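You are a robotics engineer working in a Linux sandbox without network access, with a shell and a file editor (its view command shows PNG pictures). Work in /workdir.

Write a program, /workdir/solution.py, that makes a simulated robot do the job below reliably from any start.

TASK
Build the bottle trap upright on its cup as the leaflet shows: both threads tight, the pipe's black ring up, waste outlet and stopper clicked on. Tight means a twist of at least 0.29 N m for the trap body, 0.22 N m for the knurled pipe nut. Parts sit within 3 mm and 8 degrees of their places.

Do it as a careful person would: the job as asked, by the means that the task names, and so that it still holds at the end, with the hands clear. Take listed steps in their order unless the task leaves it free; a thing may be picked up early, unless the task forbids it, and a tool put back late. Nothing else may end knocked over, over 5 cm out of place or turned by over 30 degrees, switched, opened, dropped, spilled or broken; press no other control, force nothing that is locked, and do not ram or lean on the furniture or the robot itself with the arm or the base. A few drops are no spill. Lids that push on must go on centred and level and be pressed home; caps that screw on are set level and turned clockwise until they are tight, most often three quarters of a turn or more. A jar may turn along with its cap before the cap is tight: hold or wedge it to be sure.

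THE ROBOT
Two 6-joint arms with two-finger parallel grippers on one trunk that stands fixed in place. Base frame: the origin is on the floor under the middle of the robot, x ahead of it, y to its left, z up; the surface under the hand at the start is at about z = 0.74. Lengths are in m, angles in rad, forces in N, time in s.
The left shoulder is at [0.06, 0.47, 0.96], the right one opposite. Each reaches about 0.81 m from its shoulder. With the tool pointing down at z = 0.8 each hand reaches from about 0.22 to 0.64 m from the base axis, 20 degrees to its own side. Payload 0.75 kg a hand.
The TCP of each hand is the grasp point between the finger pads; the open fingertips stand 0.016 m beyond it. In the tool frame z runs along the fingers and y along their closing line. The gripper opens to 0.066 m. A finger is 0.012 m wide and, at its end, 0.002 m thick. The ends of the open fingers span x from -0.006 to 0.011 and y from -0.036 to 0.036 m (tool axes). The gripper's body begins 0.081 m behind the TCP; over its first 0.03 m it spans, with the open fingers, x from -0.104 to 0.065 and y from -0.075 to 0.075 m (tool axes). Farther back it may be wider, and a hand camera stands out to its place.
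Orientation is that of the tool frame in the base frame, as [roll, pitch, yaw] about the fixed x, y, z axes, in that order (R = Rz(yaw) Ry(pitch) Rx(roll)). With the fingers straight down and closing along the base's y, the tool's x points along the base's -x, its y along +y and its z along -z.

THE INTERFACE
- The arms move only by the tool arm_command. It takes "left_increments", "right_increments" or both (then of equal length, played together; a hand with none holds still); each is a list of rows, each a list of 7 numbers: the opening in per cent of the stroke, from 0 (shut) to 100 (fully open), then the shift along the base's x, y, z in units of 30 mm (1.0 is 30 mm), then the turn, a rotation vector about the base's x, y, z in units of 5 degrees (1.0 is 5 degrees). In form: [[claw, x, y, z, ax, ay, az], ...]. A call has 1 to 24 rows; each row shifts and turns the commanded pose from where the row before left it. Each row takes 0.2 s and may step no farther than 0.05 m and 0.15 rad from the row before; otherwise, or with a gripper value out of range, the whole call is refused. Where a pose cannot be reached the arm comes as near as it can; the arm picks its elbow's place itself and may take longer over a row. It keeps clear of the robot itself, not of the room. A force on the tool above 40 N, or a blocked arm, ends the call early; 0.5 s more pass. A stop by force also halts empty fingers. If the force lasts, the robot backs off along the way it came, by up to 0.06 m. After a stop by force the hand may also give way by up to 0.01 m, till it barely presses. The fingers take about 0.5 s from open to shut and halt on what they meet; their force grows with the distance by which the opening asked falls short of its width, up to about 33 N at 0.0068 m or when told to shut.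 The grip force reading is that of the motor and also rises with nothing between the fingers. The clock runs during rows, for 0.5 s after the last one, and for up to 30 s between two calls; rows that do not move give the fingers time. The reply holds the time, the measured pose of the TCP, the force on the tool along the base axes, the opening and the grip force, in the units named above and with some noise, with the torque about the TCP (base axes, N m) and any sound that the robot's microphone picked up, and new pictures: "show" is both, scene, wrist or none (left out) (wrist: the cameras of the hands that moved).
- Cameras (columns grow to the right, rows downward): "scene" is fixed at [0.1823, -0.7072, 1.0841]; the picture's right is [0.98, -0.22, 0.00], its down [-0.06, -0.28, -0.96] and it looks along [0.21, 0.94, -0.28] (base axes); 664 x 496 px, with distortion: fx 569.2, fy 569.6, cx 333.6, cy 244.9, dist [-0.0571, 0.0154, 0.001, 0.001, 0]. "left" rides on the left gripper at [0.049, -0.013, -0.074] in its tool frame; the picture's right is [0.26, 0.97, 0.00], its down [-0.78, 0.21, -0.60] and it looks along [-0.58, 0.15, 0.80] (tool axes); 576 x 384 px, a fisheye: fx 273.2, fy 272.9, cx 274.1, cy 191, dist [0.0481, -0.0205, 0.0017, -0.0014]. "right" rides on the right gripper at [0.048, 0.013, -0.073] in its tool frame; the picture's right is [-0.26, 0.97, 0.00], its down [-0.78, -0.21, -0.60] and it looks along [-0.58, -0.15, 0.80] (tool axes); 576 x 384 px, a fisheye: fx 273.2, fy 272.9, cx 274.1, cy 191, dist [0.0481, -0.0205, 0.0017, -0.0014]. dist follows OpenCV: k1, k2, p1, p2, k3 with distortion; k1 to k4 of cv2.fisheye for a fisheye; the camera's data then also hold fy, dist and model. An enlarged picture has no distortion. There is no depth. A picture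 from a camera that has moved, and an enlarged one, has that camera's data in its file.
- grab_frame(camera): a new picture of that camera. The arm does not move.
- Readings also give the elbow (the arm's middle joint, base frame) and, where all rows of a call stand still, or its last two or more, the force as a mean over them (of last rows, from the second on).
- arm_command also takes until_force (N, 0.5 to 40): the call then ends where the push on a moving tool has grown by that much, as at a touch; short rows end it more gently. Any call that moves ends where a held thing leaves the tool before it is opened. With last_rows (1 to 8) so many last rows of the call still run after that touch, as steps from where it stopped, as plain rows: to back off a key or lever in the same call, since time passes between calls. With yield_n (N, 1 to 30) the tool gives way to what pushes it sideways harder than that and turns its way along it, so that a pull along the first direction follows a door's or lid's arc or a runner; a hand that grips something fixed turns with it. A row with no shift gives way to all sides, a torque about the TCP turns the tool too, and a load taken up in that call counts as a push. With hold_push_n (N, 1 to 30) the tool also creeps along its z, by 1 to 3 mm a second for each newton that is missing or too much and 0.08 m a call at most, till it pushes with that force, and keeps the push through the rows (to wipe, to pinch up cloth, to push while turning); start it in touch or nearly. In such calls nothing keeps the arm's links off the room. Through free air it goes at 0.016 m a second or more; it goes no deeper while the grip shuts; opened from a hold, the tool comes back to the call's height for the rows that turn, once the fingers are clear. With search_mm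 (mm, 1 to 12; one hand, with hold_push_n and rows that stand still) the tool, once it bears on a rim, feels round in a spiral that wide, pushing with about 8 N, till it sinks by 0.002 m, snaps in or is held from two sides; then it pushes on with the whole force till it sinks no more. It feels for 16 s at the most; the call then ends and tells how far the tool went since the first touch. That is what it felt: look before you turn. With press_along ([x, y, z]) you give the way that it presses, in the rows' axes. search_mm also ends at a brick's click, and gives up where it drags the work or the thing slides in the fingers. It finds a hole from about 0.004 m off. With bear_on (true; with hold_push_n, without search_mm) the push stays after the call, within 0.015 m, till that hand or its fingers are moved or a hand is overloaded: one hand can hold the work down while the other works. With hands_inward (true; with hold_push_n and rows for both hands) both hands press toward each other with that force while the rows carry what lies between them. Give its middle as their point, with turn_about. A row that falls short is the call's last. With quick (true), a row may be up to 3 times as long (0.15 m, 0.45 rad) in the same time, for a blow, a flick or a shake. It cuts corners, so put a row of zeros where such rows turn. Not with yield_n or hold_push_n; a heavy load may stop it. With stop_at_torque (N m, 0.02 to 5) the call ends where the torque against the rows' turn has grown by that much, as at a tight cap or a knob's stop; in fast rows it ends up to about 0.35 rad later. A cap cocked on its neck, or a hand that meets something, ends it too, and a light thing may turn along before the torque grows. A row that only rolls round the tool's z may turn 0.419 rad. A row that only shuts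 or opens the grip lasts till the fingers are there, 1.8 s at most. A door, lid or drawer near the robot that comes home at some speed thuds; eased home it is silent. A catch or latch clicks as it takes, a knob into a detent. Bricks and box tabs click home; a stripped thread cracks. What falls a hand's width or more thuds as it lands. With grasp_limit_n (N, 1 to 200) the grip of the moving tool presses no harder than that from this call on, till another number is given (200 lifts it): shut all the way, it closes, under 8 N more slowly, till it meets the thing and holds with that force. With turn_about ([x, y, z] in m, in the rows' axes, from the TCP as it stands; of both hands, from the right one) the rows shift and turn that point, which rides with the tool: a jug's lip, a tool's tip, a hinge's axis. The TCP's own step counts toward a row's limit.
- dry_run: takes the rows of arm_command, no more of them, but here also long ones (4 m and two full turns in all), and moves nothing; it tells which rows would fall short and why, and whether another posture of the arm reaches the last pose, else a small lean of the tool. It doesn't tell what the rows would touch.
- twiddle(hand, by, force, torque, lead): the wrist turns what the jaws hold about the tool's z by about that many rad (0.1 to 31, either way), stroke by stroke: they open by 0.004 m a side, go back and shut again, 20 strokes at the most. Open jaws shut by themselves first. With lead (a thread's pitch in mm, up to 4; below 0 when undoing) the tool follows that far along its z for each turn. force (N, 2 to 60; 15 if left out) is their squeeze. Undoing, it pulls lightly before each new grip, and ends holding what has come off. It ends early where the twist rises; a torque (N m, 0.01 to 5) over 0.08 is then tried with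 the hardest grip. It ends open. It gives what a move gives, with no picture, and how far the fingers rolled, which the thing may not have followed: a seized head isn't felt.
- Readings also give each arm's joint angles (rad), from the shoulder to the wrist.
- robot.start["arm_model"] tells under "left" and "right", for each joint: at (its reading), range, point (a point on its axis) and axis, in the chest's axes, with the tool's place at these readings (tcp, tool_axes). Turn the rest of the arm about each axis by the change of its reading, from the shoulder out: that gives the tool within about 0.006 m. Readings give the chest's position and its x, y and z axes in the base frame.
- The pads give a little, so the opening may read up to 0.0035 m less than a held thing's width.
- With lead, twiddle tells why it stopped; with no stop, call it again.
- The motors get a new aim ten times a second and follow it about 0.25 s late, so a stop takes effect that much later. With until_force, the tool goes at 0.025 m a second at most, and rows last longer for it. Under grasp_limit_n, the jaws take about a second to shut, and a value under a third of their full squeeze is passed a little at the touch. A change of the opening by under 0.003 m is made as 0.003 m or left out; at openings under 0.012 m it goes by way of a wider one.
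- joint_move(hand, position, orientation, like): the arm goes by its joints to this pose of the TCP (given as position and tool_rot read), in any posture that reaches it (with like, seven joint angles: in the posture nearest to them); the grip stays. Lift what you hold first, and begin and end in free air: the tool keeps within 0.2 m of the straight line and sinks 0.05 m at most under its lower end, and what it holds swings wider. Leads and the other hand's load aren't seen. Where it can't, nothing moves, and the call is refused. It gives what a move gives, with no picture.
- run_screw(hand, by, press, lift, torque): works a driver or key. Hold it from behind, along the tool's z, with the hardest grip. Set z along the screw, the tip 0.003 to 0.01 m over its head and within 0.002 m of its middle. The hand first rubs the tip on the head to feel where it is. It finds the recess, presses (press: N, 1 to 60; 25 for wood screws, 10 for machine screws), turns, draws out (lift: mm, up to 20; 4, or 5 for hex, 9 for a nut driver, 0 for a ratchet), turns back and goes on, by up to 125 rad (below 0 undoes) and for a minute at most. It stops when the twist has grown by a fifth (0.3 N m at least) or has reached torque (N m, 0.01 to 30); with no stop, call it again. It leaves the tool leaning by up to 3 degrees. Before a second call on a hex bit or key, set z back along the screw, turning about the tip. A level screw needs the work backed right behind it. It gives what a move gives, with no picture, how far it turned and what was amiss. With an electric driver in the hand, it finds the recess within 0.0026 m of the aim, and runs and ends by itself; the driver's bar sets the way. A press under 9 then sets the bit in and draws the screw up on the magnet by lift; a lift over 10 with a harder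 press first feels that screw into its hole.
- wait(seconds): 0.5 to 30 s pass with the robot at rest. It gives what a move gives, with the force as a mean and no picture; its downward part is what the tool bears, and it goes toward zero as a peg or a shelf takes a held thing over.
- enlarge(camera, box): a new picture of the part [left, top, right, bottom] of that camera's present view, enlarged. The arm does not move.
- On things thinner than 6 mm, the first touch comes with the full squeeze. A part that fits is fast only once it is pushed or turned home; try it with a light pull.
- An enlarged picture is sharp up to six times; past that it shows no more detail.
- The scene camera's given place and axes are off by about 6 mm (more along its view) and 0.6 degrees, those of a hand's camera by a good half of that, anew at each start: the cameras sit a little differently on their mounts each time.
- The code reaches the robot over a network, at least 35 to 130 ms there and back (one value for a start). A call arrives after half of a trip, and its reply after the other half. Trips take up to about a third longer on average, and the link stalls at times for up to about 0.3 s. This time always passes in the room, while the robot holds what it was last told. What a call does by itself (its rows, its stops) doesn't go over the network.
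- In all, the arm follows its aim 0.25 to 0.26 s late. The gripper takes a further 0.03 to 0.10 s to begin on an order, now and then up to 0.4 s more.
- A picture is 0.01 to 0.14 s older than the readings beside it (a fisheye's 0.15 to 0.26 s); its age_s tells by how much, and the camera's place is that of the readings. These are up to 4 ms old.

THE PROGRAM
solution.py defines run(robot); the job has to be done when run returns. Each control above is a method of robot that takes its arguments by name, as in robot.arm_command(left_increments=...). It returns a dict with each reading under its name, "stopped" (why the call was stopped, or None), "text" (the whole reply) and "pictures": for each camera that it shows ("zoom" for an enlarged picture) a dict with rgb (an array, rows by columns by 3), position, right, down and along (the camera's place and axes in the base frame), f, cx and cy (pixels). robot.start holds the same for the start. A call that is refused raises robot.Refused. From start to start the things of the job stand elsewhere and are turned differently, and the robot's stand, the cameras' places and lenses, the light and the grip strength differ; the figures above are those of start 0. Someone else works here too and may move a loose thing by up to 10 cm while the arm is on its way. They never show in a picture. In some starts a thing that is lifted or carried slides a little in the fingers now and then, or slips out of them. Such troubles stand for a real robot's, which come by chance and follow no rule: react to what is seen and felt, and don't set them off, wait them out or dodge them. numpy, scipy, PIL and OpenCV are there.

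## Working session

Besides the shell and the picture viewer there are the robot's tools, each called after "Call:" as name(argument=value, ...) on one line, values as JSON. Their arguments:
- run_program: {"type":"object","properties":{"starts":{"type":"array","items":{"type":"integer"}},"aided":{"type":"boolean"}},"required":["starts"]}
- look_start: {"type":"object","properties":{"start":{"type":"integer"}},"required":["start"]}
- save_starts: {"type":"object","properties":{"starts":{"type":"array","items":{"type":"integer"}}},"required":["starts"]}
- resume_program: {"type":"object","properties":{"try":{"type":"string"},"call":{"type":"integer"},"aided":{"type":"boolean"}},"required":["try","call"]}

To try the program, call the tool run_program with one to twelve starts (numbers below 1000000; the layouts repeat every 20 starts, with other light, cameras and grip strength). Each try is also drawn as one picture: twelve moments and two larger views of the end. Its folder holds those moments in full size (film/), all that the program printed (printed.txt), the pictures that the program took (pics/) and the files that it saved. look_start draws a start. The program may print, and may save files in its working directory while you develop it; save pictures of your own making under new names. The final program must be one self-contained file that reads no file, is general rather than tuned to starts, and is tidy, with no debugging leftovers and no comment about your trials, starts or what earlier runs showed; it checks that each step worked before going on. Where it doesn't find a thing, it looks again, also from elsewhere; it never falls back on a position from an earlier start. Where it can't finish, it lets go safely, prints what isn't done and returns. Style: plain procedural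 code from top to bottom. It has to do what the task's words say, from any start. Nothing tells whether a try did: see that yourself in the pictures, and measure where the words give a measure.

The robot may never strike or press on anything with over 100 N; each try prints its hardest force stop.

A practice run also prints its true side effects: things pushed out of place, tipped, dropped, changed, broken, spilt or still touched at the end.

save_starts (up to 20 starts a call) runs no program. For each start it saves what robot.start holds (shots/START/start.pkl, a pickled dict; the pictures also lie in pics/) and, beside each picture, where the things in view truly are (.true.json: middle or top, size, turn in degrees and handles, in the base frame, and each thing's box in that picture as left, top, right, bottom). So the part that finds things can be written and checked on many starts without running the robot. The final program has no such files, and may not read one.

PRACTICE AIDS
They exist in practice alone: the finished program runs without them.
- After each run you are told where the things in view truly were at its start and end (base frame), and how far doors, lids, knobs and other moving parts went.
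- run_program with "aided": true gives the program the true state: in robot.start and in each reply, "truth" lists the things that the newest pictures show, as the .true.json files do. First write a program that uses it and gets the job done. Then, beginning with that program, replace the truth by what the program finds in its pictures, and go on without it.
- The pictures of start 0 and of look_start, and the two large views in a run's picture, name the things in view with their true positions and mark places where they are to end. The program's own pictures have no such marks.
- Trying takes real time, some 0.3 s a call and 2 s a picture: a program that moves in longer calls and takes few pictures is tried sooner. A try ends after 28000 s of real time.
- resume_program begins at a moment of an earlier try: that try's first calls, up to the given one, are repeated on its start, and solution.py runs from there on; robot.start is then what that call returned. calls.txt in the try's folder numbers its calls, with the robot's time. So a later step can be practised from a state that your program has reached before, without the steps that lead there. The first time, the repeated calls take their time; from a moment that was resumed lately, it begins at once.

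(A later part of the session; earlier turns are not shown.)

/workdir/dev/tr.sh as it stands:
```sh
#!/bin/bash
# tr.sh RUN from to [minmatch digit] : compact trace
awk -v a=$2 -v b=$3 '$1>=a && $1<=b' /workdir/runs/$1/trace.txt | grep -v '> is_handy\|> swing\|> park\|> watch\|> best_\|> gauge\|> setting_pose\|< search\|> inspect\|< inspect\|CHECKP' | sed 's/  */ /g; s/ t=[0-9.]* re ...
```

Call:
run_program(starts=[0,2,4,5,7,9,12,17], aided=true)

```text
start 0: the program ran to its end; ended at 4228 s after 1147 calls; force stops 0; side effects: none; picture: runs/047_start0/film.png
truly, at the start (base frame, m): trap cup middle [0.449, 0.11, 0.77], turned -66.0 degrees; cup seal middle [0.343, 0.283, 0.755], turned -103.0 degrees; inlet pipe middle [0.486, -0.089, 0.795], turned -78.0 degrees; pipe washer middle [0.409, 0.35, 0.756], turned -103.0 degrees; hair sieve middle [0.403, -0.108, 0.762], turned -78.0 degrees; trap body middle [0.51, 0.297, 0.783], turned -103.0 degrees; knurled pipe nut middle [0.32, -0.126, 0.755], turned -78.0 degrees; waste outlet middle [0.46, -0.182, 0.765], turned -78.0 degrees; mushroom stopper middle [0.368, -0.203, 0.755], turned -78.0 degrees; brown waste tray middle [0.407, -0.148, 0.745], turned -78.0 degrees; brown trap tray middle [0.434, 0.303, 0.746], turned -103.0 degrees; bottle trap leaflet middle [0.741, 0.095, 0.873], turned -85.0 degrees
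truly, at the end (base frame, m): trap cup middle [0.461, 0.083, 0.77], turned 30.0 degrees; cup seal middle [0.46, 0.083, 0.787], turned -15.0 degrees; inlet pipe middle [0.462, 0.083, 0.859], turned 41.0 degrees; hair sieve middle [0.457, 0.086, 0.933], turned -76.0 degrees; trap body middle [0.459, 0.098, 0.828], turned 100.0 degrees; knurled pipe nut middle [0.461, 0.083, 0.866], turned 45.0 degrees; waste outlet middle [0.462, 0.083, 0.915], turned -161.0 degrees; mushroom stopper middle [0.469, 0.077, 0.945], turned -41.0 degrees; brown trap tray middle [0.434, 0.303, 0.746], turned -103.0 degrees; brown waste tray middle [0.407, -0.148, 0.745], turned -78.0 degrees
['body', 'pipe', 'outlet', 'stopper']
Stopped because the left arm cannot reach its goal. Not done: put on the stopper, click the stopper home.
real 6908

start 2: the program ran to its end; ended at 826 s after 339 calls; force stops 0; side effects: bt pipe on the floor; picture: runs/047_start2/film.png
truly, at the start (base frame, m): trap cup middle [0.438, 0.161, 0.77], turned -81.0 degrees; cup seal middle [0.318, 0.302, 0.755], turned -85.0 degrees; inlet pipe middle [0.51, -0.047, 0.795], turned -91.0 degrees; pipe washer middle [0.361, 0.386, 0.756], turned -85.0 degrees; hair sieve middle [0.425, -0.046, 0.762], turned -91.0 degrees; trap body middle [0.473, 0.366, 0.783], turned -85.0 degrees; knurled pipe nut middle [0.34, -0.045, 0.755], turned -91.0 degrees; waste outlet middle [0.464, -0.131, 0.765], turned -91.0 degrees; mushroom stopper middle [0.369, -0.13, 0.755], turned -91.0 degrees; brown waste tray middle [0.419, -0.086, 0.745], turned -91.0 degrees; brown trap tray middle [0.399, 0.349, 0.746], turned -85.0 degrees; bottle trap leaflet middle [0.703, 0.066, 0.873], turned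 -81.0 degrees
truly, at the end (base frame, m): trap cup middle [0.343, 0.077, 0.77], turned 30.0 degrees; cup seal middle [0.344, 0.077, 0.788], turned 12.0 degrees; inlet pipe middle [0.065, 0.437, 0.016], turned 46.0 degrees; pipe washer middle [0.361, 0.386, 0.756], turned -85.0 degrees; hair sieve middle [0.425, -0.046, 0.762], turned -91.0 degrees; trap body middle [0.352, 0.088, 0.828], turned 50.0 degrees; knurled pipe nut middle [0.34, -0.045, 0.755], turned -91.0 degrees; waste outlet middle [0.464, -0.131, 0.765], turned -91.0 degrees; mushroom stopper middle [0.369, -0.13, 0.755], turned -91.0 degrees; brown trap tray middle [0.399, 0.349, 0.746], turned -85.0 degrees; brown waste tray middle [0.419, -0.086, 0.745], turned -91.0 degrees
['body', 'pipe', 'nut', 'stopper']
Stopped because the pipe lies where no hand can take it. Not done: put in the pipe, put on the washer, put on the nut, screw the nut tight, put on the outlet, click the outlet home, put in the sieve, put on the stopper, click the stopper home.
real 1506

start 4: the program ran to its end; ended at 1912 s after 773 calls; force stops 0; side effects: none; picture: runs/047_start4/film.png
truly, at the start (base frame, m): trap cup middle [0.471, 0.198, 0.77], turned -105.0 degrees; cup seal middle [0.328, 0.361, 0.755], turned -90.0 degrees; inlet pipe middle [0.491, -0.02, 0.795], turned -91.0 degrees; pipe washer middle [0.378, 0.441, 0.756], turned -90.0 degrees; hair sieve middle [0.406, -0.018, 0.762], turned -91.0 degrees; trap body middle [0.488, 0.412, 0.783], turned -90.0 degrees; knurled pipe nut middle [0.321, -0.016, 0.755], turned -91.0 degrees; waste outlet middle [0.444, -0.104, 0.765], turned -91.0 degrees; mushroom stopper middle [0.349, -0.102, 0.755], turned -91.0 degrees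; brown waste tray middle [0.4, -0.058, 0.745], turned -91.0 degrees
truly, at the end (base frame, m): trap cup middle [0.322, 0.073, 0.77], turned -34.0 degrees; cup seal middle [0.321, 0.074, 0.788], turned -29.0 degrees; inlet pipe middle [0.322, 0.074, 0.859], turned -162.0 degrees; pipe washer middle [0.322, 0.073, 0.869], turned -140.0 degrees; trap body middle [0.324, 0.088, 0.828], turned 83.0 degrees; knurled pipe nut middle [0.322, 0.073, 0.866], turned 72.0 degrees; waste outlet middle [0.322, 0.074, 0.915], turned -71.0 degrees; mushroom stopper middle [0.322, 0.074, 0.948], turned -79.0 degrees; brown trap tray middle [0.413, 0.401, 0.746], turned -90.0 degrees; brown waste tray middle [0.4, -0.058, 0.745], turned -91.0 degrees
['body', 'pipe', 'nut', 'sieve']
The bottle trap is built.
real 3053

start 5: the program ran to its end; ended at 1573 s after 697 calls; force stops 0; side effects: none; picture: runs/047_start5/film.png
truly, at the start (base frame, m): trap cup middle [0.413, 0.019, 0.77], turned -123.0 degrees; cup seal middle [0.282, 0.209, 0.755], turned -88.0 degrees; inlet pipe middle [0.456, -0.145, 0.795], turned -87.0 degrees; pipe washer middle [0.329, 0.291, 0.756], turned -88.0 degrees; hair sieve middle [0.371, -0.148, 0.762], turned -87.0 degrees; trap body middle [0.44, 0.265, 0.783], turned -88.0 degrees; knurled pipe nut middle [0.287, -0.152, 0.755], turned -87.0 degrees; waste outlet middle [0.415, -0.232, 0.765], turned -87.0 degrees; mushroom stopper middle [0.32, -0.236, 0.755], turned -87.0 degrees; brown trap tray middle [0.365, 0.252, 0.746], turned -88.0 degrees; brown waste tray middle [0.368, -0.189, 0.745], turned -87.0 degrees; bottle trap leaflet middle [0.648, -0.014, 0.873], turned -92.0 degrees
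truly, at the end (base frame, m): trap cup middle [0.317, 0.075, 0.77], turned -22.0 degrees; cup seal middle [0.317, 0.075, 0.788], turned 8.0 degrees; inlet pipe middle [0.317, 0.075, 0.859], turned -36.0 degrees; pipe washer middle [0.317, 0.074, 0.869], turned -97.0 degrees; trap body middle [0.319, 0.089, 0.828], turned 83.0 degrees; knurled pipe nut middle [0.317, 0.075, 0.866], turned 95.0 degrees; waste outlet middle [0.317, 0.075, 0.915], turned -55.0 degrees; mushroom stopper middle [0.318, 0.074, 0.948], turned -10.0 degrees; brown waste tray middle [0.368, -0.189, 0.745], turned -87.0 degrees; brown trap tray middle [0.365, 0.252, 0.746], turned -88.0 degrees
['body', 'pipe', 'nut', 'stopper']
The bottle trap is built.
real 2667

start 7: the program ran to its end; ended at 387 s after 170 calls; force stops 9, the hardest at 49 N; side effects: bt body is still touched; bt tray l is still touched; picture: runs/047_start7/film.png
truly, at the start (base frame, m): trap cup middle [0.458, 0.254, 0.77], turned -92.0 degrees; cup seal middle [0.346, 0.41, 0.755], turned -91.0 degrees; inlet pipe middle [0.5, 0.055, 0.795], turned -80.0 degrees; pipe washer middle [0.398, 0.488, 0.756], turned -91.0 degrees; hair sieve middle [0.416, 0.04, 0.762], turned -80.0 degrees; trap body middle [0.507, 0.456, 0.783], turned -91.0 degrees; knurled pipe nut middle [0.333, 0.025, 0.755], turned -80.0 degrees; waste outlet middle [0.471, -0.037, 0.765], turned -80.0 degrees; mushroom stopper middle [0.377, -0.054, 0.755], turned -80.0 degrees; brown waste tray middle [0.418, -0.001, 0.745], turned -80.0 degrees; brown trap tray middle [0.431, 0.448, 0.746], turned -91.0 degrees; bottle trap leaflet middle [0.688, 0.265, 0.873], turned -90.0 degrees
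truly, at the end (base frame, m): trap cup middle [0.322, 0.145, 0.77], turned -113.0 degrees; cup seal middle [0.322, 0.145, 0.788], turned -131.0 degrees; inlet pipe middle [0.5, 0.055, 0.795], turned -80.0 degrees; pipe washer middle [0.399, 0.488, 0.756], turned -91.0 degrees; hair sieve middle [0.416, 0.04, 0.762], turned -80.0 degrees; trap body middle [0.437, 0.262, 0.793], turned 16.0 degrees; knurled pipe nut middle [0.333, 0.025, 0.755], turned -80.0 degrees; waste outlet middle [0.471, -0.037, 0.765], turned -80.0 degrees; mushroom stopper middle [0.377, -0.054, 0.755], turned -80.0 degrees; brown trap tray middle [0.433, 0.447, 0.746], turned -91.0 degrees; bottle trap leaflet middle [0.688, 0.265, 0.873], turned -90.0 degrees; brown waste tray middle [0.418, -0.001, 0.745], turned -80.0 degrees
['body', 'pipe', 'outlet', 'sieve']
Stopped because the left arm was stopped: stopped in row 9 (left hand): the force on the tool passed its limit at 40 N (the readings are from after the stop); the commanded pose is now the measured one. Not done: put on the body, screw the body tight, put in the pipe, put on the washer, put on the nut, screw the nut tight, put on the outlet, click the outlet home, put in the sieve, put on the stopper, click the stopper home.
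The left hand is not clear: the left arm cannot reach its goal.
real 839

start 9: the program ran to its end; ended at 853 s after 348 calls; force stops 0; side effects: none; picture: runs/047_start9/film.png
truly, at the start (base frame, m): trap cup middle [0.455, 0.123, 0.77], turned -110.0 degrees; cup seal middle [0.316, 0.313, 0.755], turned -90.0 degrees; inlet pipe middle [0.509, -0.081, 0.795], turned -100.0 degrees; pipe washer middle [0.367, 0.393, 0.756], turned -90.0 degrees; hair sieve middle [0.425, -0.067, 0.762], turned -100.0 degrees; trap body middle [0.477, 0.363, 0.783], turned -90.0 degrees; knurled pipe nut middle [0.341, -0.052, 0.755], turned -100.0 degrees; waste outlet middle [0.45, -0.157, 0.765], turned -100.0 degrees; mushroom stopper middle [0.356, -0.141, 0.755], turned -100.0 degrees; brown waste tray middle [0.413, -0.105, 0.745], turned -100.0 degrees; brown trap tray middle [0.402, 0.353, 0.746], turned -90.0 degrees
truly, at the end (base frame, m): trap cup middle [0.325, 0.076, 0.77], turned -11.0 degrees; cup seal middle [0.325, 0.076, 0.788], turned 5.0 degrees; inlet pipe middle [0.353, -0.015, 0.764], turned 61.0 degrees; pipe washer middle [0.367, 0.393, 0.756], turned -90.0 degrees; hair sieve middle [0.425, -0.067, 0.762], turned -100.0 degrees; trap body middle [0.335, 0.087, 0.828], turned 48.0 degrees; knurled pipe nut middle [0.34, -0.054, 0.755], turned -100.0 degrees; waste outlet middle [0.45, -0.157, 0.765], turned -100.0 degrees; mushroom stopper middle [0.356, -0.141, 0.755], turned -100.0 degrees; brown trap tray middle [0.402, 0.353, 0.746], turned -90.0 degrees; brown waste tray middle [0.413, -0.105, 0.745], turned -100.0 degrees
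['body', 'pipe', 'nut', 'stopper']
Stopped because the pipe lies where no hand can take it. Not done: put in the pipe, put on the washer, put on the nut, screw the nut tight, put on the outlet, click the outlet home, put in the sieve, put on the stopper, click the stopper home.
real 1643

start 12: the program ran to its end; ended at 1327 s after 555 calls; force stops 0; side effects: none; picture: runs/047_start12/film.png
truly, at the start (base frame, m): trap cup middle [0.43, 0.139, 0.77], turned -83.0 degrees; cup seal middle [0.315, 0.337, 0.755], turned -99.0 degrees; inlet pipe middle [0.5, -0.074, 0.795], turned -99.0 degrees; pipe washer middle [0.377, 0.408, 0.756], turned -99.0 degrees; hair sieve middle [0.416, -0.062, 0.762], turned -99.0 degrees; trap body middle [0.481, 0.362, 0.783], turned -99.0 degrees; knurled pipe nut middle [0.332, -0.049, 0.755], turned -99.0 degrees; waste outlet middle [0.443, -0.152, 0.765], turned -99.0 degrees; mushroom stopper middle [0.349, -0.137, 0.755], turned -99.0 degrees; brown waste tray middle [0.405, -0.1, 0.745], turned -99.0 degrees; brown trap tray middle [0.405, 0.364, 0.746], turned -99.0 degrees; bottle trap leaflet middle [0.684, 0.175, 0.873], turned -89.0 degrees
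truly, at the end (base frame, m): trap cup middle [0.319, 0.079, 0.77], turned -2.0 degrees; cup seal middle [0.319, 0.08, 0.788], turned -30.0 degrees; inlet pipe middle [0.32, 0.08, 0.859], turned -127.0 degrees; pipe washer middle [0.32, 0.08, 0.869], turned -169.0 degrees; hair sieve middle [0.417, -0.061, 0.762], turned -99.0 degrees; trap body middle [0.32, 0.094, 0.828], turned 85.0 degrees; knurled pipe nut middle [0.319, 0.079, 0.866], turned -118.0 degrees; waste outlet middle [0.398, -0.085, 0.769], turned -123.0 degrees; mushroom stopper middle [0.347, -0.138, 0.755], turned -126.0 degrees; brown trap tray middle [0.405, 0.363, 0.746], turned -99.0 degrees; brown waste tray middle [0.405, -0.1, 0.745], turned -99.0 degrees; bottle trap leaflet middle [0.684, 0.175, 0.873], turned -89.0 degrees
['body', 'pipe', 'outlet', 'stopper']
Stopped because the outlet lies where no hand can take it. Not done: put on the outlet, click the outlet home, put in the sieve, put on the stopper, click the stopper home.
real 2280

start 17: the program ran to its end; ended at 1653 s after 658 calls; force stops 0; side effects: none; picture: runs/047_start17/film.png
truly, at the start (base frame, m): trap cup middle [0.443, 0.186, 0.77], turned -80.0 degrees; cup seal middle [0.314, 0.359, 0.755], turned -86.0 degrees; inlet pipe middle [0.499, 0.008, 0.795], turned -88.0 degrees; pipe washer middle [0.359, 0.442, 0.756], turned -86.0 degrees; hair sieve middle [0.414, 0.005, 0.762], turned -88.0 degrees; trap body middle [0.47, 0.42, 0.783], turned -86.0 degrees; knurled pipe nut middle [0.329, 0.002, 0.755], turned -88.0 degrees; waste outlet middle [0.457, -0.079, 0.765], turned -88.0 degrees; mushroom stopper middle [0.362, -0.082, 0.755], turned -88.0 degrees; brown waste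 tray middle [0.411, -0.035, 0.745], turned -88.0 degrees; brown trap tray middle [0.396, 0.404, 0.746], turned -86.0 degrees
truly, at the end (base frame, m): trap cup middle [0.372, 0.129, 0.768], turned -54.0 degrees; cup seal middle [0.386, 0.14, 0.769], turned -52.0 degrees; inlet pipe middle [0.446, 0.191, 0.766], turned -50.0 degrees; hair sieve middle [0.611, 0.337, 0.751], turned -136.0 degrees; trap body middle [0.407, 0.177, 0.764], turned 130.0 degrees; knurled pipe nut middle [0.446, 0.191, 0.766], turned -46.0 degrees; waste outlet middle [0.489, 0.227, 0.768], turned -50.0 degrees; mushroom stopper middle [0.374, -0.077, 0.755], turned 7.0 degrees; brown trap tray middle [0.396, 0.404, 0.746], turned -86.0 degrees; brown waste tray middle [0.41, -0.035, 0.745], turned -88.0 degrees
['body', 'pipe', 'nut', 'stopper']
Stopped because the stopper could not be stood up. Not done: put on the stopper, click the stopper home.
real 2811
```

```bash
cd /workdir; python3 dev/summ.py '047_start7' 1500 | cut -c1-1500; W=175 dev/tr.sh 047_start7 100 140 0.62 | grep -v "fit body.*axis T.*m 0.6\|is_handy" | cut -c1-175 | head -80
```

```text
047_start7 110:('dropped by the harness') 123:find(left,  128:UNSEATED 144:STOP 8 (left hand): the force on the tool passed its li 144:('the left arm was stopped: stopped in row 8 (left hand): the force on 148:STOP 6 (left hand): the force on the tool passed its li 148:('the left arm was stopped: stopped in row 6 (left hand): the force on 152:STOP 5 (left hand): the force on the tool passed its li 152:('the left arm was stopped: stopped in row 5 (left hand): the force on 155:STOP 8 (left hand): the force on the tool passed its li 155:('the left arm was stopped: stopped in row 8 (left hand): the force on 158:STOP 8 (left hand): the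 force on the tool passed its li 158:('the left arm was stopped: stopped in row 8 (left hand): the force on 161:STOP 8 (left hand): the force on the tool passed its li 161:('the left arm was stopped: stopped in row 8 (left hand): the force on 164:STOP 8 (left hand): the force on the tool passed its li 164:('the left arm was stopped: stopped in row 8 (left hand): the force on 167:STOP 9 (left hand): the force on the tool passed its li 167:('the left arm was stopped: stopped in row 9 (left hand): the force on 170:STOP 9 (left hand): the force on the tool passed its li 170:('the left arm was stopped: stopped in row 9 (left hand): the force on 170:('the left arm cannot reach its goal')
 100 left -> [508.1 472.1 828.2] rows 7 err [0 -0.2 2 ] q [-1 29 95 2 57 1] F [1.2, 0.7, 1.8]
 101 left -> [507.4 471.9 824.9] rows 2 err [-0.8 -0.3 -1.2] q [-1 29 95 2 57 1] F [-5.3, 0.7, 1.0]
 101 < approach True
 102 grip 0.0 left tcp=[507.8 471.9 825 ] lag=[-1 20 7 1 -3 1] F=[0.2, -0.3, -0.3] M=[0.04, -0.08, 0.02] gap=0.0389 grip=28.0
 103 fit body base [508.6 472 744.4] moved [0.5 -0.3 -0.2] axis [-0.1 -0 ] m 0.72 sp -93/-91.0 [body [507.2 469.5 745 ] yaw -91.0 tilt 0]
 104 left -> [507.9 472.1 850.5] rows 4 err [0.9 -0.1 0.3] q [-1 27 93 2 60 1] F [0.3, 0.0, -4.3]
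 105 fit body base [509 472.4 769.8] moved [0.1 0.2 -0.1] axis [-0.2 -0.2] m 0.72 sp -92/-91.0 [body [507.2 469.5 770 ] yaw -91.0 tilt 0]
 105 > find_trap(right, 0.0600, body)
 106 fit cup+seal base [323.7 155.7 740.4] moved [1.6 3 -0.2] axis [0.1 0.2] m 0.78 [cup [322 155 740] yaw -114.0 tilt 0]
 106 DROP body [327.6 163.2 820.3] [4.8 8.2 80 ]
 108 left -> [325.9 163 900.2] rows 25 err [-1.1 -0.8 -0.7] q [49 15 101 2 64 0] F [-2.5, 3.8, -0.9]
 109 grip 0.066 left tcp=[325.4 163.7 900.6] lag=[0 19 7 4 2 -2] F=[-3.5, 1.1, -1.3] M=[-0.12, -0.07, -0.02] gap=0.0659 grip=0.1
 110 EXC RuntimeError('dropped by the harness') 
 110 > recover()
 111 grip 0.066 left tcp=[325.6 163.7 901.1] lag=[0 18 8 4 -4 -2] F=[0.9, -0.6, -1.0] M=[-0.07, -0.09, 0.03] gap=0.0659 grip=0.1
 111 > withdraw(left)
 112 left -> [324.9 165.2 952.4] rows 5 err [-1.1 1.5 1.3] q [48 12 96 2 74 0] F [0.0, 0.6, -2.6]
 113 grip 0.066 right tcp=[252 -12 849.8] lag=[-2 21 2 13 -0 -18] F=[0.5, 1.6, 0.1] M=[0.07, -0.06, 0.01] gap=0.0661 grip=0.0
 113 > withdraw(right)
 114 right -> [242.3 -40.4 891.3] rows 5 err [0.3 -3.8 -0.8] q [67 12 114 0 23 0] F [2.2, 4.8, -2.1]
 114 > add(body)
 114 > find_trap(right, 0.0600, body)
 115 right -> [251.5 -12.2 850.7] rows 4 err [-1.6 -1.2 0.4] q [67 21 109 -0 19 1] F [-1.3, -3.3, 1.4]
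 116 fit cup+seal base [322 144.9 740.4] moved [-0.7 -10.1 0.1] axis [-0 -0] m 0.86 [cup [322 145 740] yaw -113.0 tilt 0]
 116 > seated(body)
 118 left -> [239.5 245.3 851.1] rows 10 err [-1 -0.8 0.8] q [51 -10 154 2 4 -0] F [2.9, -2.0, -1.7]
 120 fit cup+seal base [325.5 150.7 739.9] moved [3.5 5.8 -0.4] axis [0 0.2] m 0.88 [cup [322 145 740] yaw -113.0 tilt 0]
 120 < gauge (None, None)
 121 fit cup+seal base [321.6 143.5 740.9] moved [-0.4 -1.4 0.7] axis [-0.5 0.5] m 0.75 [cup [322 145 740] yaw -113.0 tilt 0]
 122 fit cup+seal base [322.3 144.4 740.1] moved [0.2 -0.4 -0.2] axis [-0.2 -0.3] m 0.81 [cup [322 145 740] yaw -113.0 tilt 0]
 122 < gauge (None, None)
 122 > find_askew(left, body)
 123 fit cup+seal base [321.6 143.4 740.5] moved [-0.4 -1.5 0.2] axis [0.1 0.2] m 0.75 [cup [322 145 740] yaw -113.0 tilt 0]
 123 > find_again(left, {body})
 124 left -> [219.8 276.6 1021.1] rows 10 err [2.8 1.3 1.1] q [51 -33 129 1 65 1] F [-0.3, -0.5, -3.3]
 125 > search(left, {}, body, {}, [322 144.9])
 128 fit body base [278.4 187.6 763.7] moved [-4.7 -5.5 -7.2] axis T92/104 m 0.79 sp -165/-165.0 [body [269 219.5 725 ] yaw -165.0 tilt 93]
 128 fit body base [278.4 187.6 763.6] moved [-3.6 -4.1 -8.1] axis T92/104 m 0.72 sp -161/-165.0 [body [269 219.5 725 ] yaw -165.0 tilt 93]
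 128 fit body base [278.4 187.6 763.7] moved [-0 -0 0] axis T92/104 m 0.79 sp -165/-165.0 [body [269 219.5 725 ] yaw -165.0 tilt 93]
 128 < seated False
 128 < add False
 128 > add(body)
 128 > shift_trap(body)
 128 > choose_site(body)
 128 < best_pinch (left, {}, array, array)
 128 < choose_site [322 144.9 740 ]
 128 < shift_trap True
 128 > take(body)
 128 > pinch(body)
 128 < best_pinch (left, {}, array, array)
 130 right -> [299.1 -238.2 1019.1] rows 16 err [-0.9 1.8 -0.9] q [44 -12 111 1 70 -0] F [-0.1, 0.8, -2.4]
 131 left -> [253.5 285.3 847.7] rows 15 err [-0.2 1 0.1] q [33 -8 147 32 29 -66] F [1.1, -0.7, 1.9]
 132 fit body base [279.1 183.8 768.3] moved [0.7 -3.8 4.6] axis T93/104 m 0.80 sp -165/-165.0 [body [269 219.5 725 ] yaw -165.0 tilt 93]
 133 left -> [260.1 265 809.5] rows 15 err [1.7 -1.1 0.2] q [36 3 146 45 19 -79] F [-2.6, 1.8, 1.7]
 134 fit body base [279.1 183.1 768.9] moved [0 -0.7 0.6] axis T93/104 m 0.78 sp -165/-165.0 [body [269 219.5 725 ] yaw -165.0 tilt 93]
 135 left -> [261.4 252.1 776.9] rows 15 err [-0.1 -1.4 0 ] q [39 12 145 65 14 -97] F [-0.9, 0.7, 1.3]
 136 grip 0.0 left tcp=[262.2 251.8 777 ] lag=[0 11 4 9 -2 -9] F=[-0.5, 0.1, -0.2] M=[0.04, 0.02, -0.01] gap=0.04 grip=27.8
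 137 fit body base [279.5 182.8 769.2] moved [0.4 -0.3 0.3] axis T93/104 m 0.72 sp -165/-165.0 [body [269 219.5 725 ] yaw -165.0 tilt 93]
 138 left -> [260.6 252 806.2] rows 15 err [-0.9 -1.5 -0.6] q [39 5 145 46 18 -77] F [-0.6, -0.6, -4.7]
 139 fit body base [277.5 182.8 798.7] moved [-0 -0.2 -0.1] axis T93/104 m 0.72 sp -166/-165.0 [body [267 219.5 755 ] yaw -165.0 tilt 93]
 139 < pinch left
 139 > set_down(left)
 139 < setting_pose ([420 255 740], array, array)
```

```bash
cd /workdir && ls dev && wc -l dev/p*.py
```

```text
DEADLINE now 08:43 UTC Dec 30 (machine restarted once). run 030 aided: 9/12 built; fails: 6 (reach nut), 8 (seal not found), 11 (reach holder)
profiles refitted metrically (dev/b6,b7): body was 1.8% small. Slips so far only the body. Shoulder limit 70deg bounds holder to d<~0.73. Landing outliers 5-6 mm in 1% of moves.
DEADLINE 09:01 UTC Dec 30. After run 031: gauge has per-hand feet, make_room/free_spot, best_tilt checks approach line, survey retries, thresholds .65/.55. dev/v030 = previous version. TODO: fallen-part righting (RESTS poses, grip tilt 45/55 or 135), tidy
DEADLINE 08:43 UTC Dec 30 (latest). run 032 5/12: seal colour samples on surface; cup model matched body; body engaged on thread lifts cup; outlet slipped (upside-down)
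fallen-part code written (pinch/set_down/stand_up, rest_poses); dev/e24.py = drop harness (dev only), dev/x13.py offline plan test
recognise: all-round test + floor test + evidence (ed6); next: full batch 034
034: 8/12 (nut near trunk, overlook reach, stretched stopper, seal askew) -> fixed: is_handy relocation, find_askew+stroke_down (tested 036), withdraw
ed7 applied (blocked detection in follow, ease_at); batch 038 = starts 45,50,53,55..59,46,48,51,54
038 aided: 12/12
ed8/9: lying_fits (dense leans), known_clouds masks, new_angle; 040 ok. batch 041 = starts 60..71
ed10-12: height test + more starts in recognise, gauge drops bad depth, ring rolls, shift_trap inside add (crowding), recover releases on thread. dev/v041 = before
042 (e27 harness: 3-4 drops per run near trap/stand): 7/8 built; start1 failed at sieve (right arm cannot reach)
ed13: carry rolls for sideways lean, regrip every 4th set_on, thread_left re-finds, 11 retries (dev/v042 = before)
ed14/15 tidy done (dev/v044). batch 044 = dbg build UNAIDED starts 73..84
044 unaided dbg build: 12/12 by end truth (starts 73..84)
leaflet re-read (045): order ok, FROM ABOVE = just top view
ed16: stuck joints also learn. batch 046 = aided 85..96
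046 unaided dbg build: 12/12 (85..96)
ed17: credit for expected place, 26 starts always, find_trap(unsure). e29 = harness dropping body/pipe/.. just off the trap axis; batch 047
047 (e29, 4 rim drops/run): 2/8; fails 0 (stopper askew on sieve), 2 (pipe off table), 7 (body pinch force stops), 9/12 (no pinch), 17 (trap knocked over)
a1.py
a10.py
a11.py
a2.py
a3.py
a4.py
a5.py
a6.py
a7.py
a8.py
a9.py
b1.py
b2.py
b3.py
b4.py
b5.py
b6.py
b7.py
c1.py
c2.py
d0.py
d1.py
d2.py
d3.py
d4.py
dbg.py
drift.py
ds.py
e1.py
e10.py
e11.py
e12.py
e13.py
e14.py
e15.py
e16.py
e17.py
e18.py
e19.py
e2.py
e20.py
e21.py
e22.py
e23.py
e24.py
e25.py
e26.py
e27.py
e28.py
e29.py
e3.py
e4.py
e5.py
e6.py
e7.py
e8.py
e9.py
ed.py
explib.py
fallen.pkl
fit0.py
fits004.pkl
fits005.pkl
kin.py
last.sh
lib.py
m1.py
metric.pkl
mk.sh
mot.py
old
p1_geo.py
p2_shapes.py
p3_vis.py
p4_mot.py
p5_see.py
p6_job.py
param_shapes.py
refit.py
s1.py
shapes.py
sheet.py
showall.py
showfits.py
sim.py
standing.pkl
sumdrop.py
summ.py
sym.pkl
tr.sh
unused.py
v030
v032
v038
v041
v042
v043
v044
v046
vis.py
vis_old.py
x1.py
x10.py
x11.py
x12.py
x13.py
x14.py
x15.py
x16.py
x17.py
x18.py
x19.py
x2.py
x20.py
x21.py
x21_0.pkl
x21_1.pkl
x21d_0.pkl
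x21d_1.pkl
x22.py
x23.py
x24.py
x25.py
x26.py
x27.py
x28.py
x29.py
x3.py
x30.py
x30_0.pkl
x30_1.pkl
x31.py
x32.py
x33.py
x34.py
x35.py
x36.py
x37.py
x38.py
x39.py
x4.py
x5.py
x6.py
x7.py
x8.py
x9.py
yaws.py
    46 dev/p1_geo.py
   127 dev/p2_shapes.py
   398 dev/p3_vis.py
   392 dev/p4_mot.py
   233 dev/p5_see.py
   849 dev/p6_job.py
    15 dev/param_shapes.py
  2060 total
```

```bash
cd /workdir && W=175 dev/tr.sh 047_start7 139 170
```

```text
 139 fit body base [277.5 182.8 798.7] moved [-0 -0.2 -0.1] axis T93/104 m 0.72 sp -166/-165.0 [body [267 219.5 755 ] yaw -165.0 tilt 93]
 139 < pinch left
 139 > set_down(left)
 139 < setting_pose ([420 255 740], array, array)
 142 left -> [414.3 264.8 833.9] rows 45 err [-0.2 -0.3 -1.8] q [8 30 137 124 65 13] F [-0.9, 0.0, 2.7]
 143 fit body base [418.8 254.4 763.2] moved [0.1 -0.1 0.1] axis [0.7 0.2] m 0.74 sp 16/16.0 [body [419 254.3 762 ] yaw 16.0 tilt 1]
 144 STOP stopped in row 8 (left hand): the force on the tool passed its limit at 41 N (the readings are from after the stop); the commanded pose is now the measured one
 144 TEXT ['stopped in row 8 (left hand): the force on the tool passed its limit at 41 N (the readings are from after the stop); the commanded pose is now the measured one']
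 144 EXC RuntimeError('the left arm was stopped: stopped in row 8 (left hand): the force on the tool passed its limit at 41 N (the readings are from after the stop); the comma
 144 EXC RuntimeError('the left arm was stopped: stopped in row 8 (left hand): the force on the tool passed its limit at 41 N (the readings are from after the stop); the comma
 144 EXC RuntimeError('the left arm was stopped: stopped in row 8 (left hand): the force on the tool passed its limit at 41 N (the readings are from after the stop); the comma
 144 > recover()
 144 > set_down(left)
 144 < setting_pose ([420 255 740], array, array)
 145 left -> [415.4 265.6 839.9] rows 3 err [0.9 0.5 4.2] q [8 29 138 125 66 11] F [2.4, 0.3, -4.4]
 146 fit body base [422.1 255.5 769.3] moved [0 -0 0] axis [-1 0] m 0.74 sp 16/16.0 [body [422 255.3 768 ] yaw 16.0 tilt 1]
 147 left -> [418.5 267.1 828 ] rows 8 err [3.9 2 12.4] q [7 33 137 126 68 9] F [-8.7, 6.6, 26.5]
 148 STOP stopped in row 6 (left hand): the force on the tool passed its limit at 47 N (the readings are from after the stop); the commanded pose is now the measured one
 148 TEXT ['stopped in row 6 (left hand): the force on the tool passed its limit at 47 N (the readings are from after the stop); the commanded pose is now the measured one']
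 148 EXC RuntimeError('the left arm was stopped: stopped in row 6 (left hand): the force on the tool passed its limit at 47 N (the readings are from after the stop); the comma
 148 EXC RuntimeError('the left arm was stopped: stopped in row 6 (left hand): the force on the tool passed its limit at 47 N (the readings are from after the stop); the comma
 148 > recover()
 148 > set_down(left)
 148 < setting_pose ([420 255 740], array, array)
 149 left -> [413.3 262.8 835.7] rows 3 err [-1.2 -2.3 0 ] q [9 30 138 126 65 11] F [1.3, -0.1, -5.5]
 150 fit body base [419.1 253.3 765 ] moved [-0 0 -0] axis [-0.3 -0.5] m 0.74 sp 16/16.0 [body [419 253.3 764 ] yaw 16.0 tilt 1]
 151 left -> [418.2 266.8 826.7] rows 8 err [3.7 1.6 11 ] q [8 33 137 126 67 10] F [-8.7, 4.4, 32.8]
 152 STOP stopped in row 5 (left hand): the force on the tool passed its limit at 49 N (the readings are from after the stop); the commanded pose is now the measured one
 152 TEXT ['stopped in row 5 (left hand): the force on the tool passed its limit at 49 N (the readings are from after the stop); the commanded pose is now the measured one']
 152 EXC RuntimeError('the left arm was stopped: stopped in row 5 (left hand): the force on the tool passed its limit at 49 N (the readings are from after the stop); the comma
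 152 EXC RuntimeError('the left arm was stopped: stopped in row 5 (left hand): the force on the tool passed its limit at 49 N (the readings are from after the stop); the comma
 152 > recover()
 152 > set_down(left)
 152 < setting_pose ([420 255 740], array, array)
 153 left -> [413.6 263.2 835.5] rows 3 err [-0.9 -1.9 -0.2] q [8 30 138 125 66 11] F [3.0, 0.1, -5.0]
 154 fit body base [419.4 253.1 764.9] moved [-0 0 0] axis [-0.3 -0.1] m 0.74 sp 16/16.0 [body [420 253.3 764 ] yaw 16.0 tilt 0]
 155 STOP stopped in row 8 (left hand): the force on the tool passed its limit at 41 N (the readings are from after the stop); the commanded pose is now the measured one
 155 TEXT ['stopped in row 8 (left hand): the force on the tool passed its limit at 41 N (the readings are from after the stop); the commanded pose is now the measured one']
 155 EXC RuntimeError('the left arm was stopped: stopped in row 8 (left hand): the force on the tool passed its limit at 41 N (the readings are from after the stop); the comma
 155 EXC RuntimeError('the left arm was stopped: stopped in row 8 (left hand): the force on the tool passed its limit at 41 N (the readings are from after the stop); the comma
 155 > recover()
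 155 > set_down(left)
 155 < setting_pose ([420 255 740], array, array)
 156 left -> [414.3 264.8 835.1] rows 3 err [-0.3 -0.3 -0.6] q [8 30 138 125 66 12] F [3.3, 0.3, -5.7]
 157 fit body base [419.7 254.6 764.4] moved [0 0 -0] axis [0 0.1] m 0.74 sp 16/16.0 [body [420 255.3 764 ] yaw 16.0 tilt 0]
 158 STOP stopped in row 8 (left hand): the force on the tool passed its limit at 42 N (the readings are from after the stop); the commanded pose is now the measured one
 158 TEXT ['stopped in row 8 (left hand): the force on the tool passed its limit at 42 N (the readings are from after the stop); the commanded pose is now the measured one']
 158 EXC RuntimeError('the left arm was stopped: stopped in row 8 (left hand): the force on the tool passed its limit at 42 N (the readings are from after the stop); the comma
 158 EXC RuntimeError('the left arm was stopped: stopped in row 8 (left hand): the force on the tool passed its limit at 42 N (the readings are from after the stop); the comma
 158 > recover()
 158 > set_down(left)
 158 < setting_pose ([420 255 740], array, array)
 159 left -> [414 265 835.2] rows 3 err [-0.5 -0.1 -0.5] q [8 30 138 125 66 12] F [2.7, 0.9, -6.1]
 160 fit body base [419.2 254.6 764.6] moved [0 0 0] axis [0.3 0.3] m 0.75 sp 16/16.0 [body [420 255.3 763 ] yaw 16.0 tilt 1]
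 161 STOP stopped in row 8 (left hand): the force on the tool passed its limit at 42 N (the readings are from after the stop); the commanded pose is now the measured one
 161 TEXT ['stopped in row 8 (left hand): the force on the tool passed its limit at 42 N (the readings are from after the stop); the commanded pose is now the measured one']
 161 EXC RuntimeError('the left arm was stopped: stopped in row 8 (left hand): the force on the tool passed its limit at 42 N (the readings are from after the stop); the comma
 161 EXC RuntimeError('the left arm was stopped: stopped in row 8 (left hand): the force on the tool passed its limit at 42 N (the readings are from after the stop); the comma
 161 > recover()
 161 > set_down(left)
 161 < setting_pose ([420 255 740], array, array)
 162 left -> [415.9 264.5 836.2] rows 3 err [1.4 -0.6 0.5] q [8 30 138 126 65 11] F [2.1, -0.4, -5.2]
 163 fit body base [421.9 254.5 765.5] moved [0 -0 -0] axis [-0.4 -0.1] m 0.75 sp 16/16.0 [body [422 255.3 765 ] yaw 16.0 tilt 0]
 164 STOP stopped in row 8 (left hand): the force on the tool passed its limit at 40 N (the readings are from after the stop); the commanded pose is now the measured one
 164 TEXT ['stopped in row 8 (left hand): the force on the tool passed its limit at 40 N (the readings are from after the stop); the commanded pose is now the measured one']
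 164 EXC RuntimeError('the left arm was stopped: stopped in row 8 (left hand): the force on the tool passed its limit at 40 N (the readings are from after the stop); the comma
 164 EXC RuntimeError('the left arm was stopped: stopped in row 8 (left hand): the force on the tool passed its limit at 40 N (the readings are from after the stop); the comma
 164 > recover()
 164 > set_down(left)
 164 < setting_pose ([420 255 740], array, array)
 165 left -> [412.3 263.9 835.6] rows 3 err [-2.2 -1.2 -0.1] q [8 30 138 125 65 12] F [1.4, -0.9, -5.1]
 166 fit body base [417.6 254 764.9] moved [-0 -0 0] axis [0.1 -0.2] m 0.74 sp 16/16.0 [body [418 254.3 764 ] yaw 16.0 tilt 1]
 167 STOP stopped in row 9 (left hand): the force on the tool passed its limit at 42 N (the readings are from after the stop); the commanded pose is now the measured one
 167 TEXT ['stopped in row 9 (left hand): the force on the tool passed its limit at 42 N (the readings are from after the stop); the commanded pose is now the measured one']
 167 EXC RuntimeError('the left arm was stopped: stopped in row 9 (left hand): the force on the tool passed its limit at 42 N (the readings are from after the stop); the comma
 167 EXC RuntimeError('the left arm was stopped: stopped in row 9 (left hand): the force on the tool passed its limit at 42 N (the readings are from after the stop); the comma
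 167 > recover()
 167 > set_down(left)
 167 < setting_pose ([420 255 740], array, array)
 168 left -> [414.8 265.2 835.7] rows 3 err [0.3 0.1 -0 ] q [8 30 138 125 65 12] F [1.6, 0.1, -4.4]
 169 fit body base [420.5 255.3 765 ] moved [0 0 0] axis [-0.2 -0.2] m 0.75 sp 16/16.0 [body [421 255.3 764 ] yaw 16.0 tilt 0]
 170 STOP stopped in row 9 (left hand): the force on the tool passed its limit at 40 N (the readings are from after the stop); the commanded pose is now the measured one
 170 TEXT ['stopped in row 9 (left hand): the force on the tool passed its limit at 40 N (the readings are from after the stop); the commanded pose is now the measured one']
 170 EXC RuntimeError('the left arm was stopped: stopped in row 9 (left hand): the force on the tool passed its limit at 40 N (the readings are from after the stop); the comma
 170 EXC RuntimeError('the left arm was stopped: stopped in row 9 (left hand): the force on the tool passed its limit at 40 N (the readings are from after the stop); the comma
 170 > clear_hands()
 170 > put_down(left, [279.1 183.1 768.9])
 170 EXC RuntimeError('the left arm cannot reach its goal') 
```

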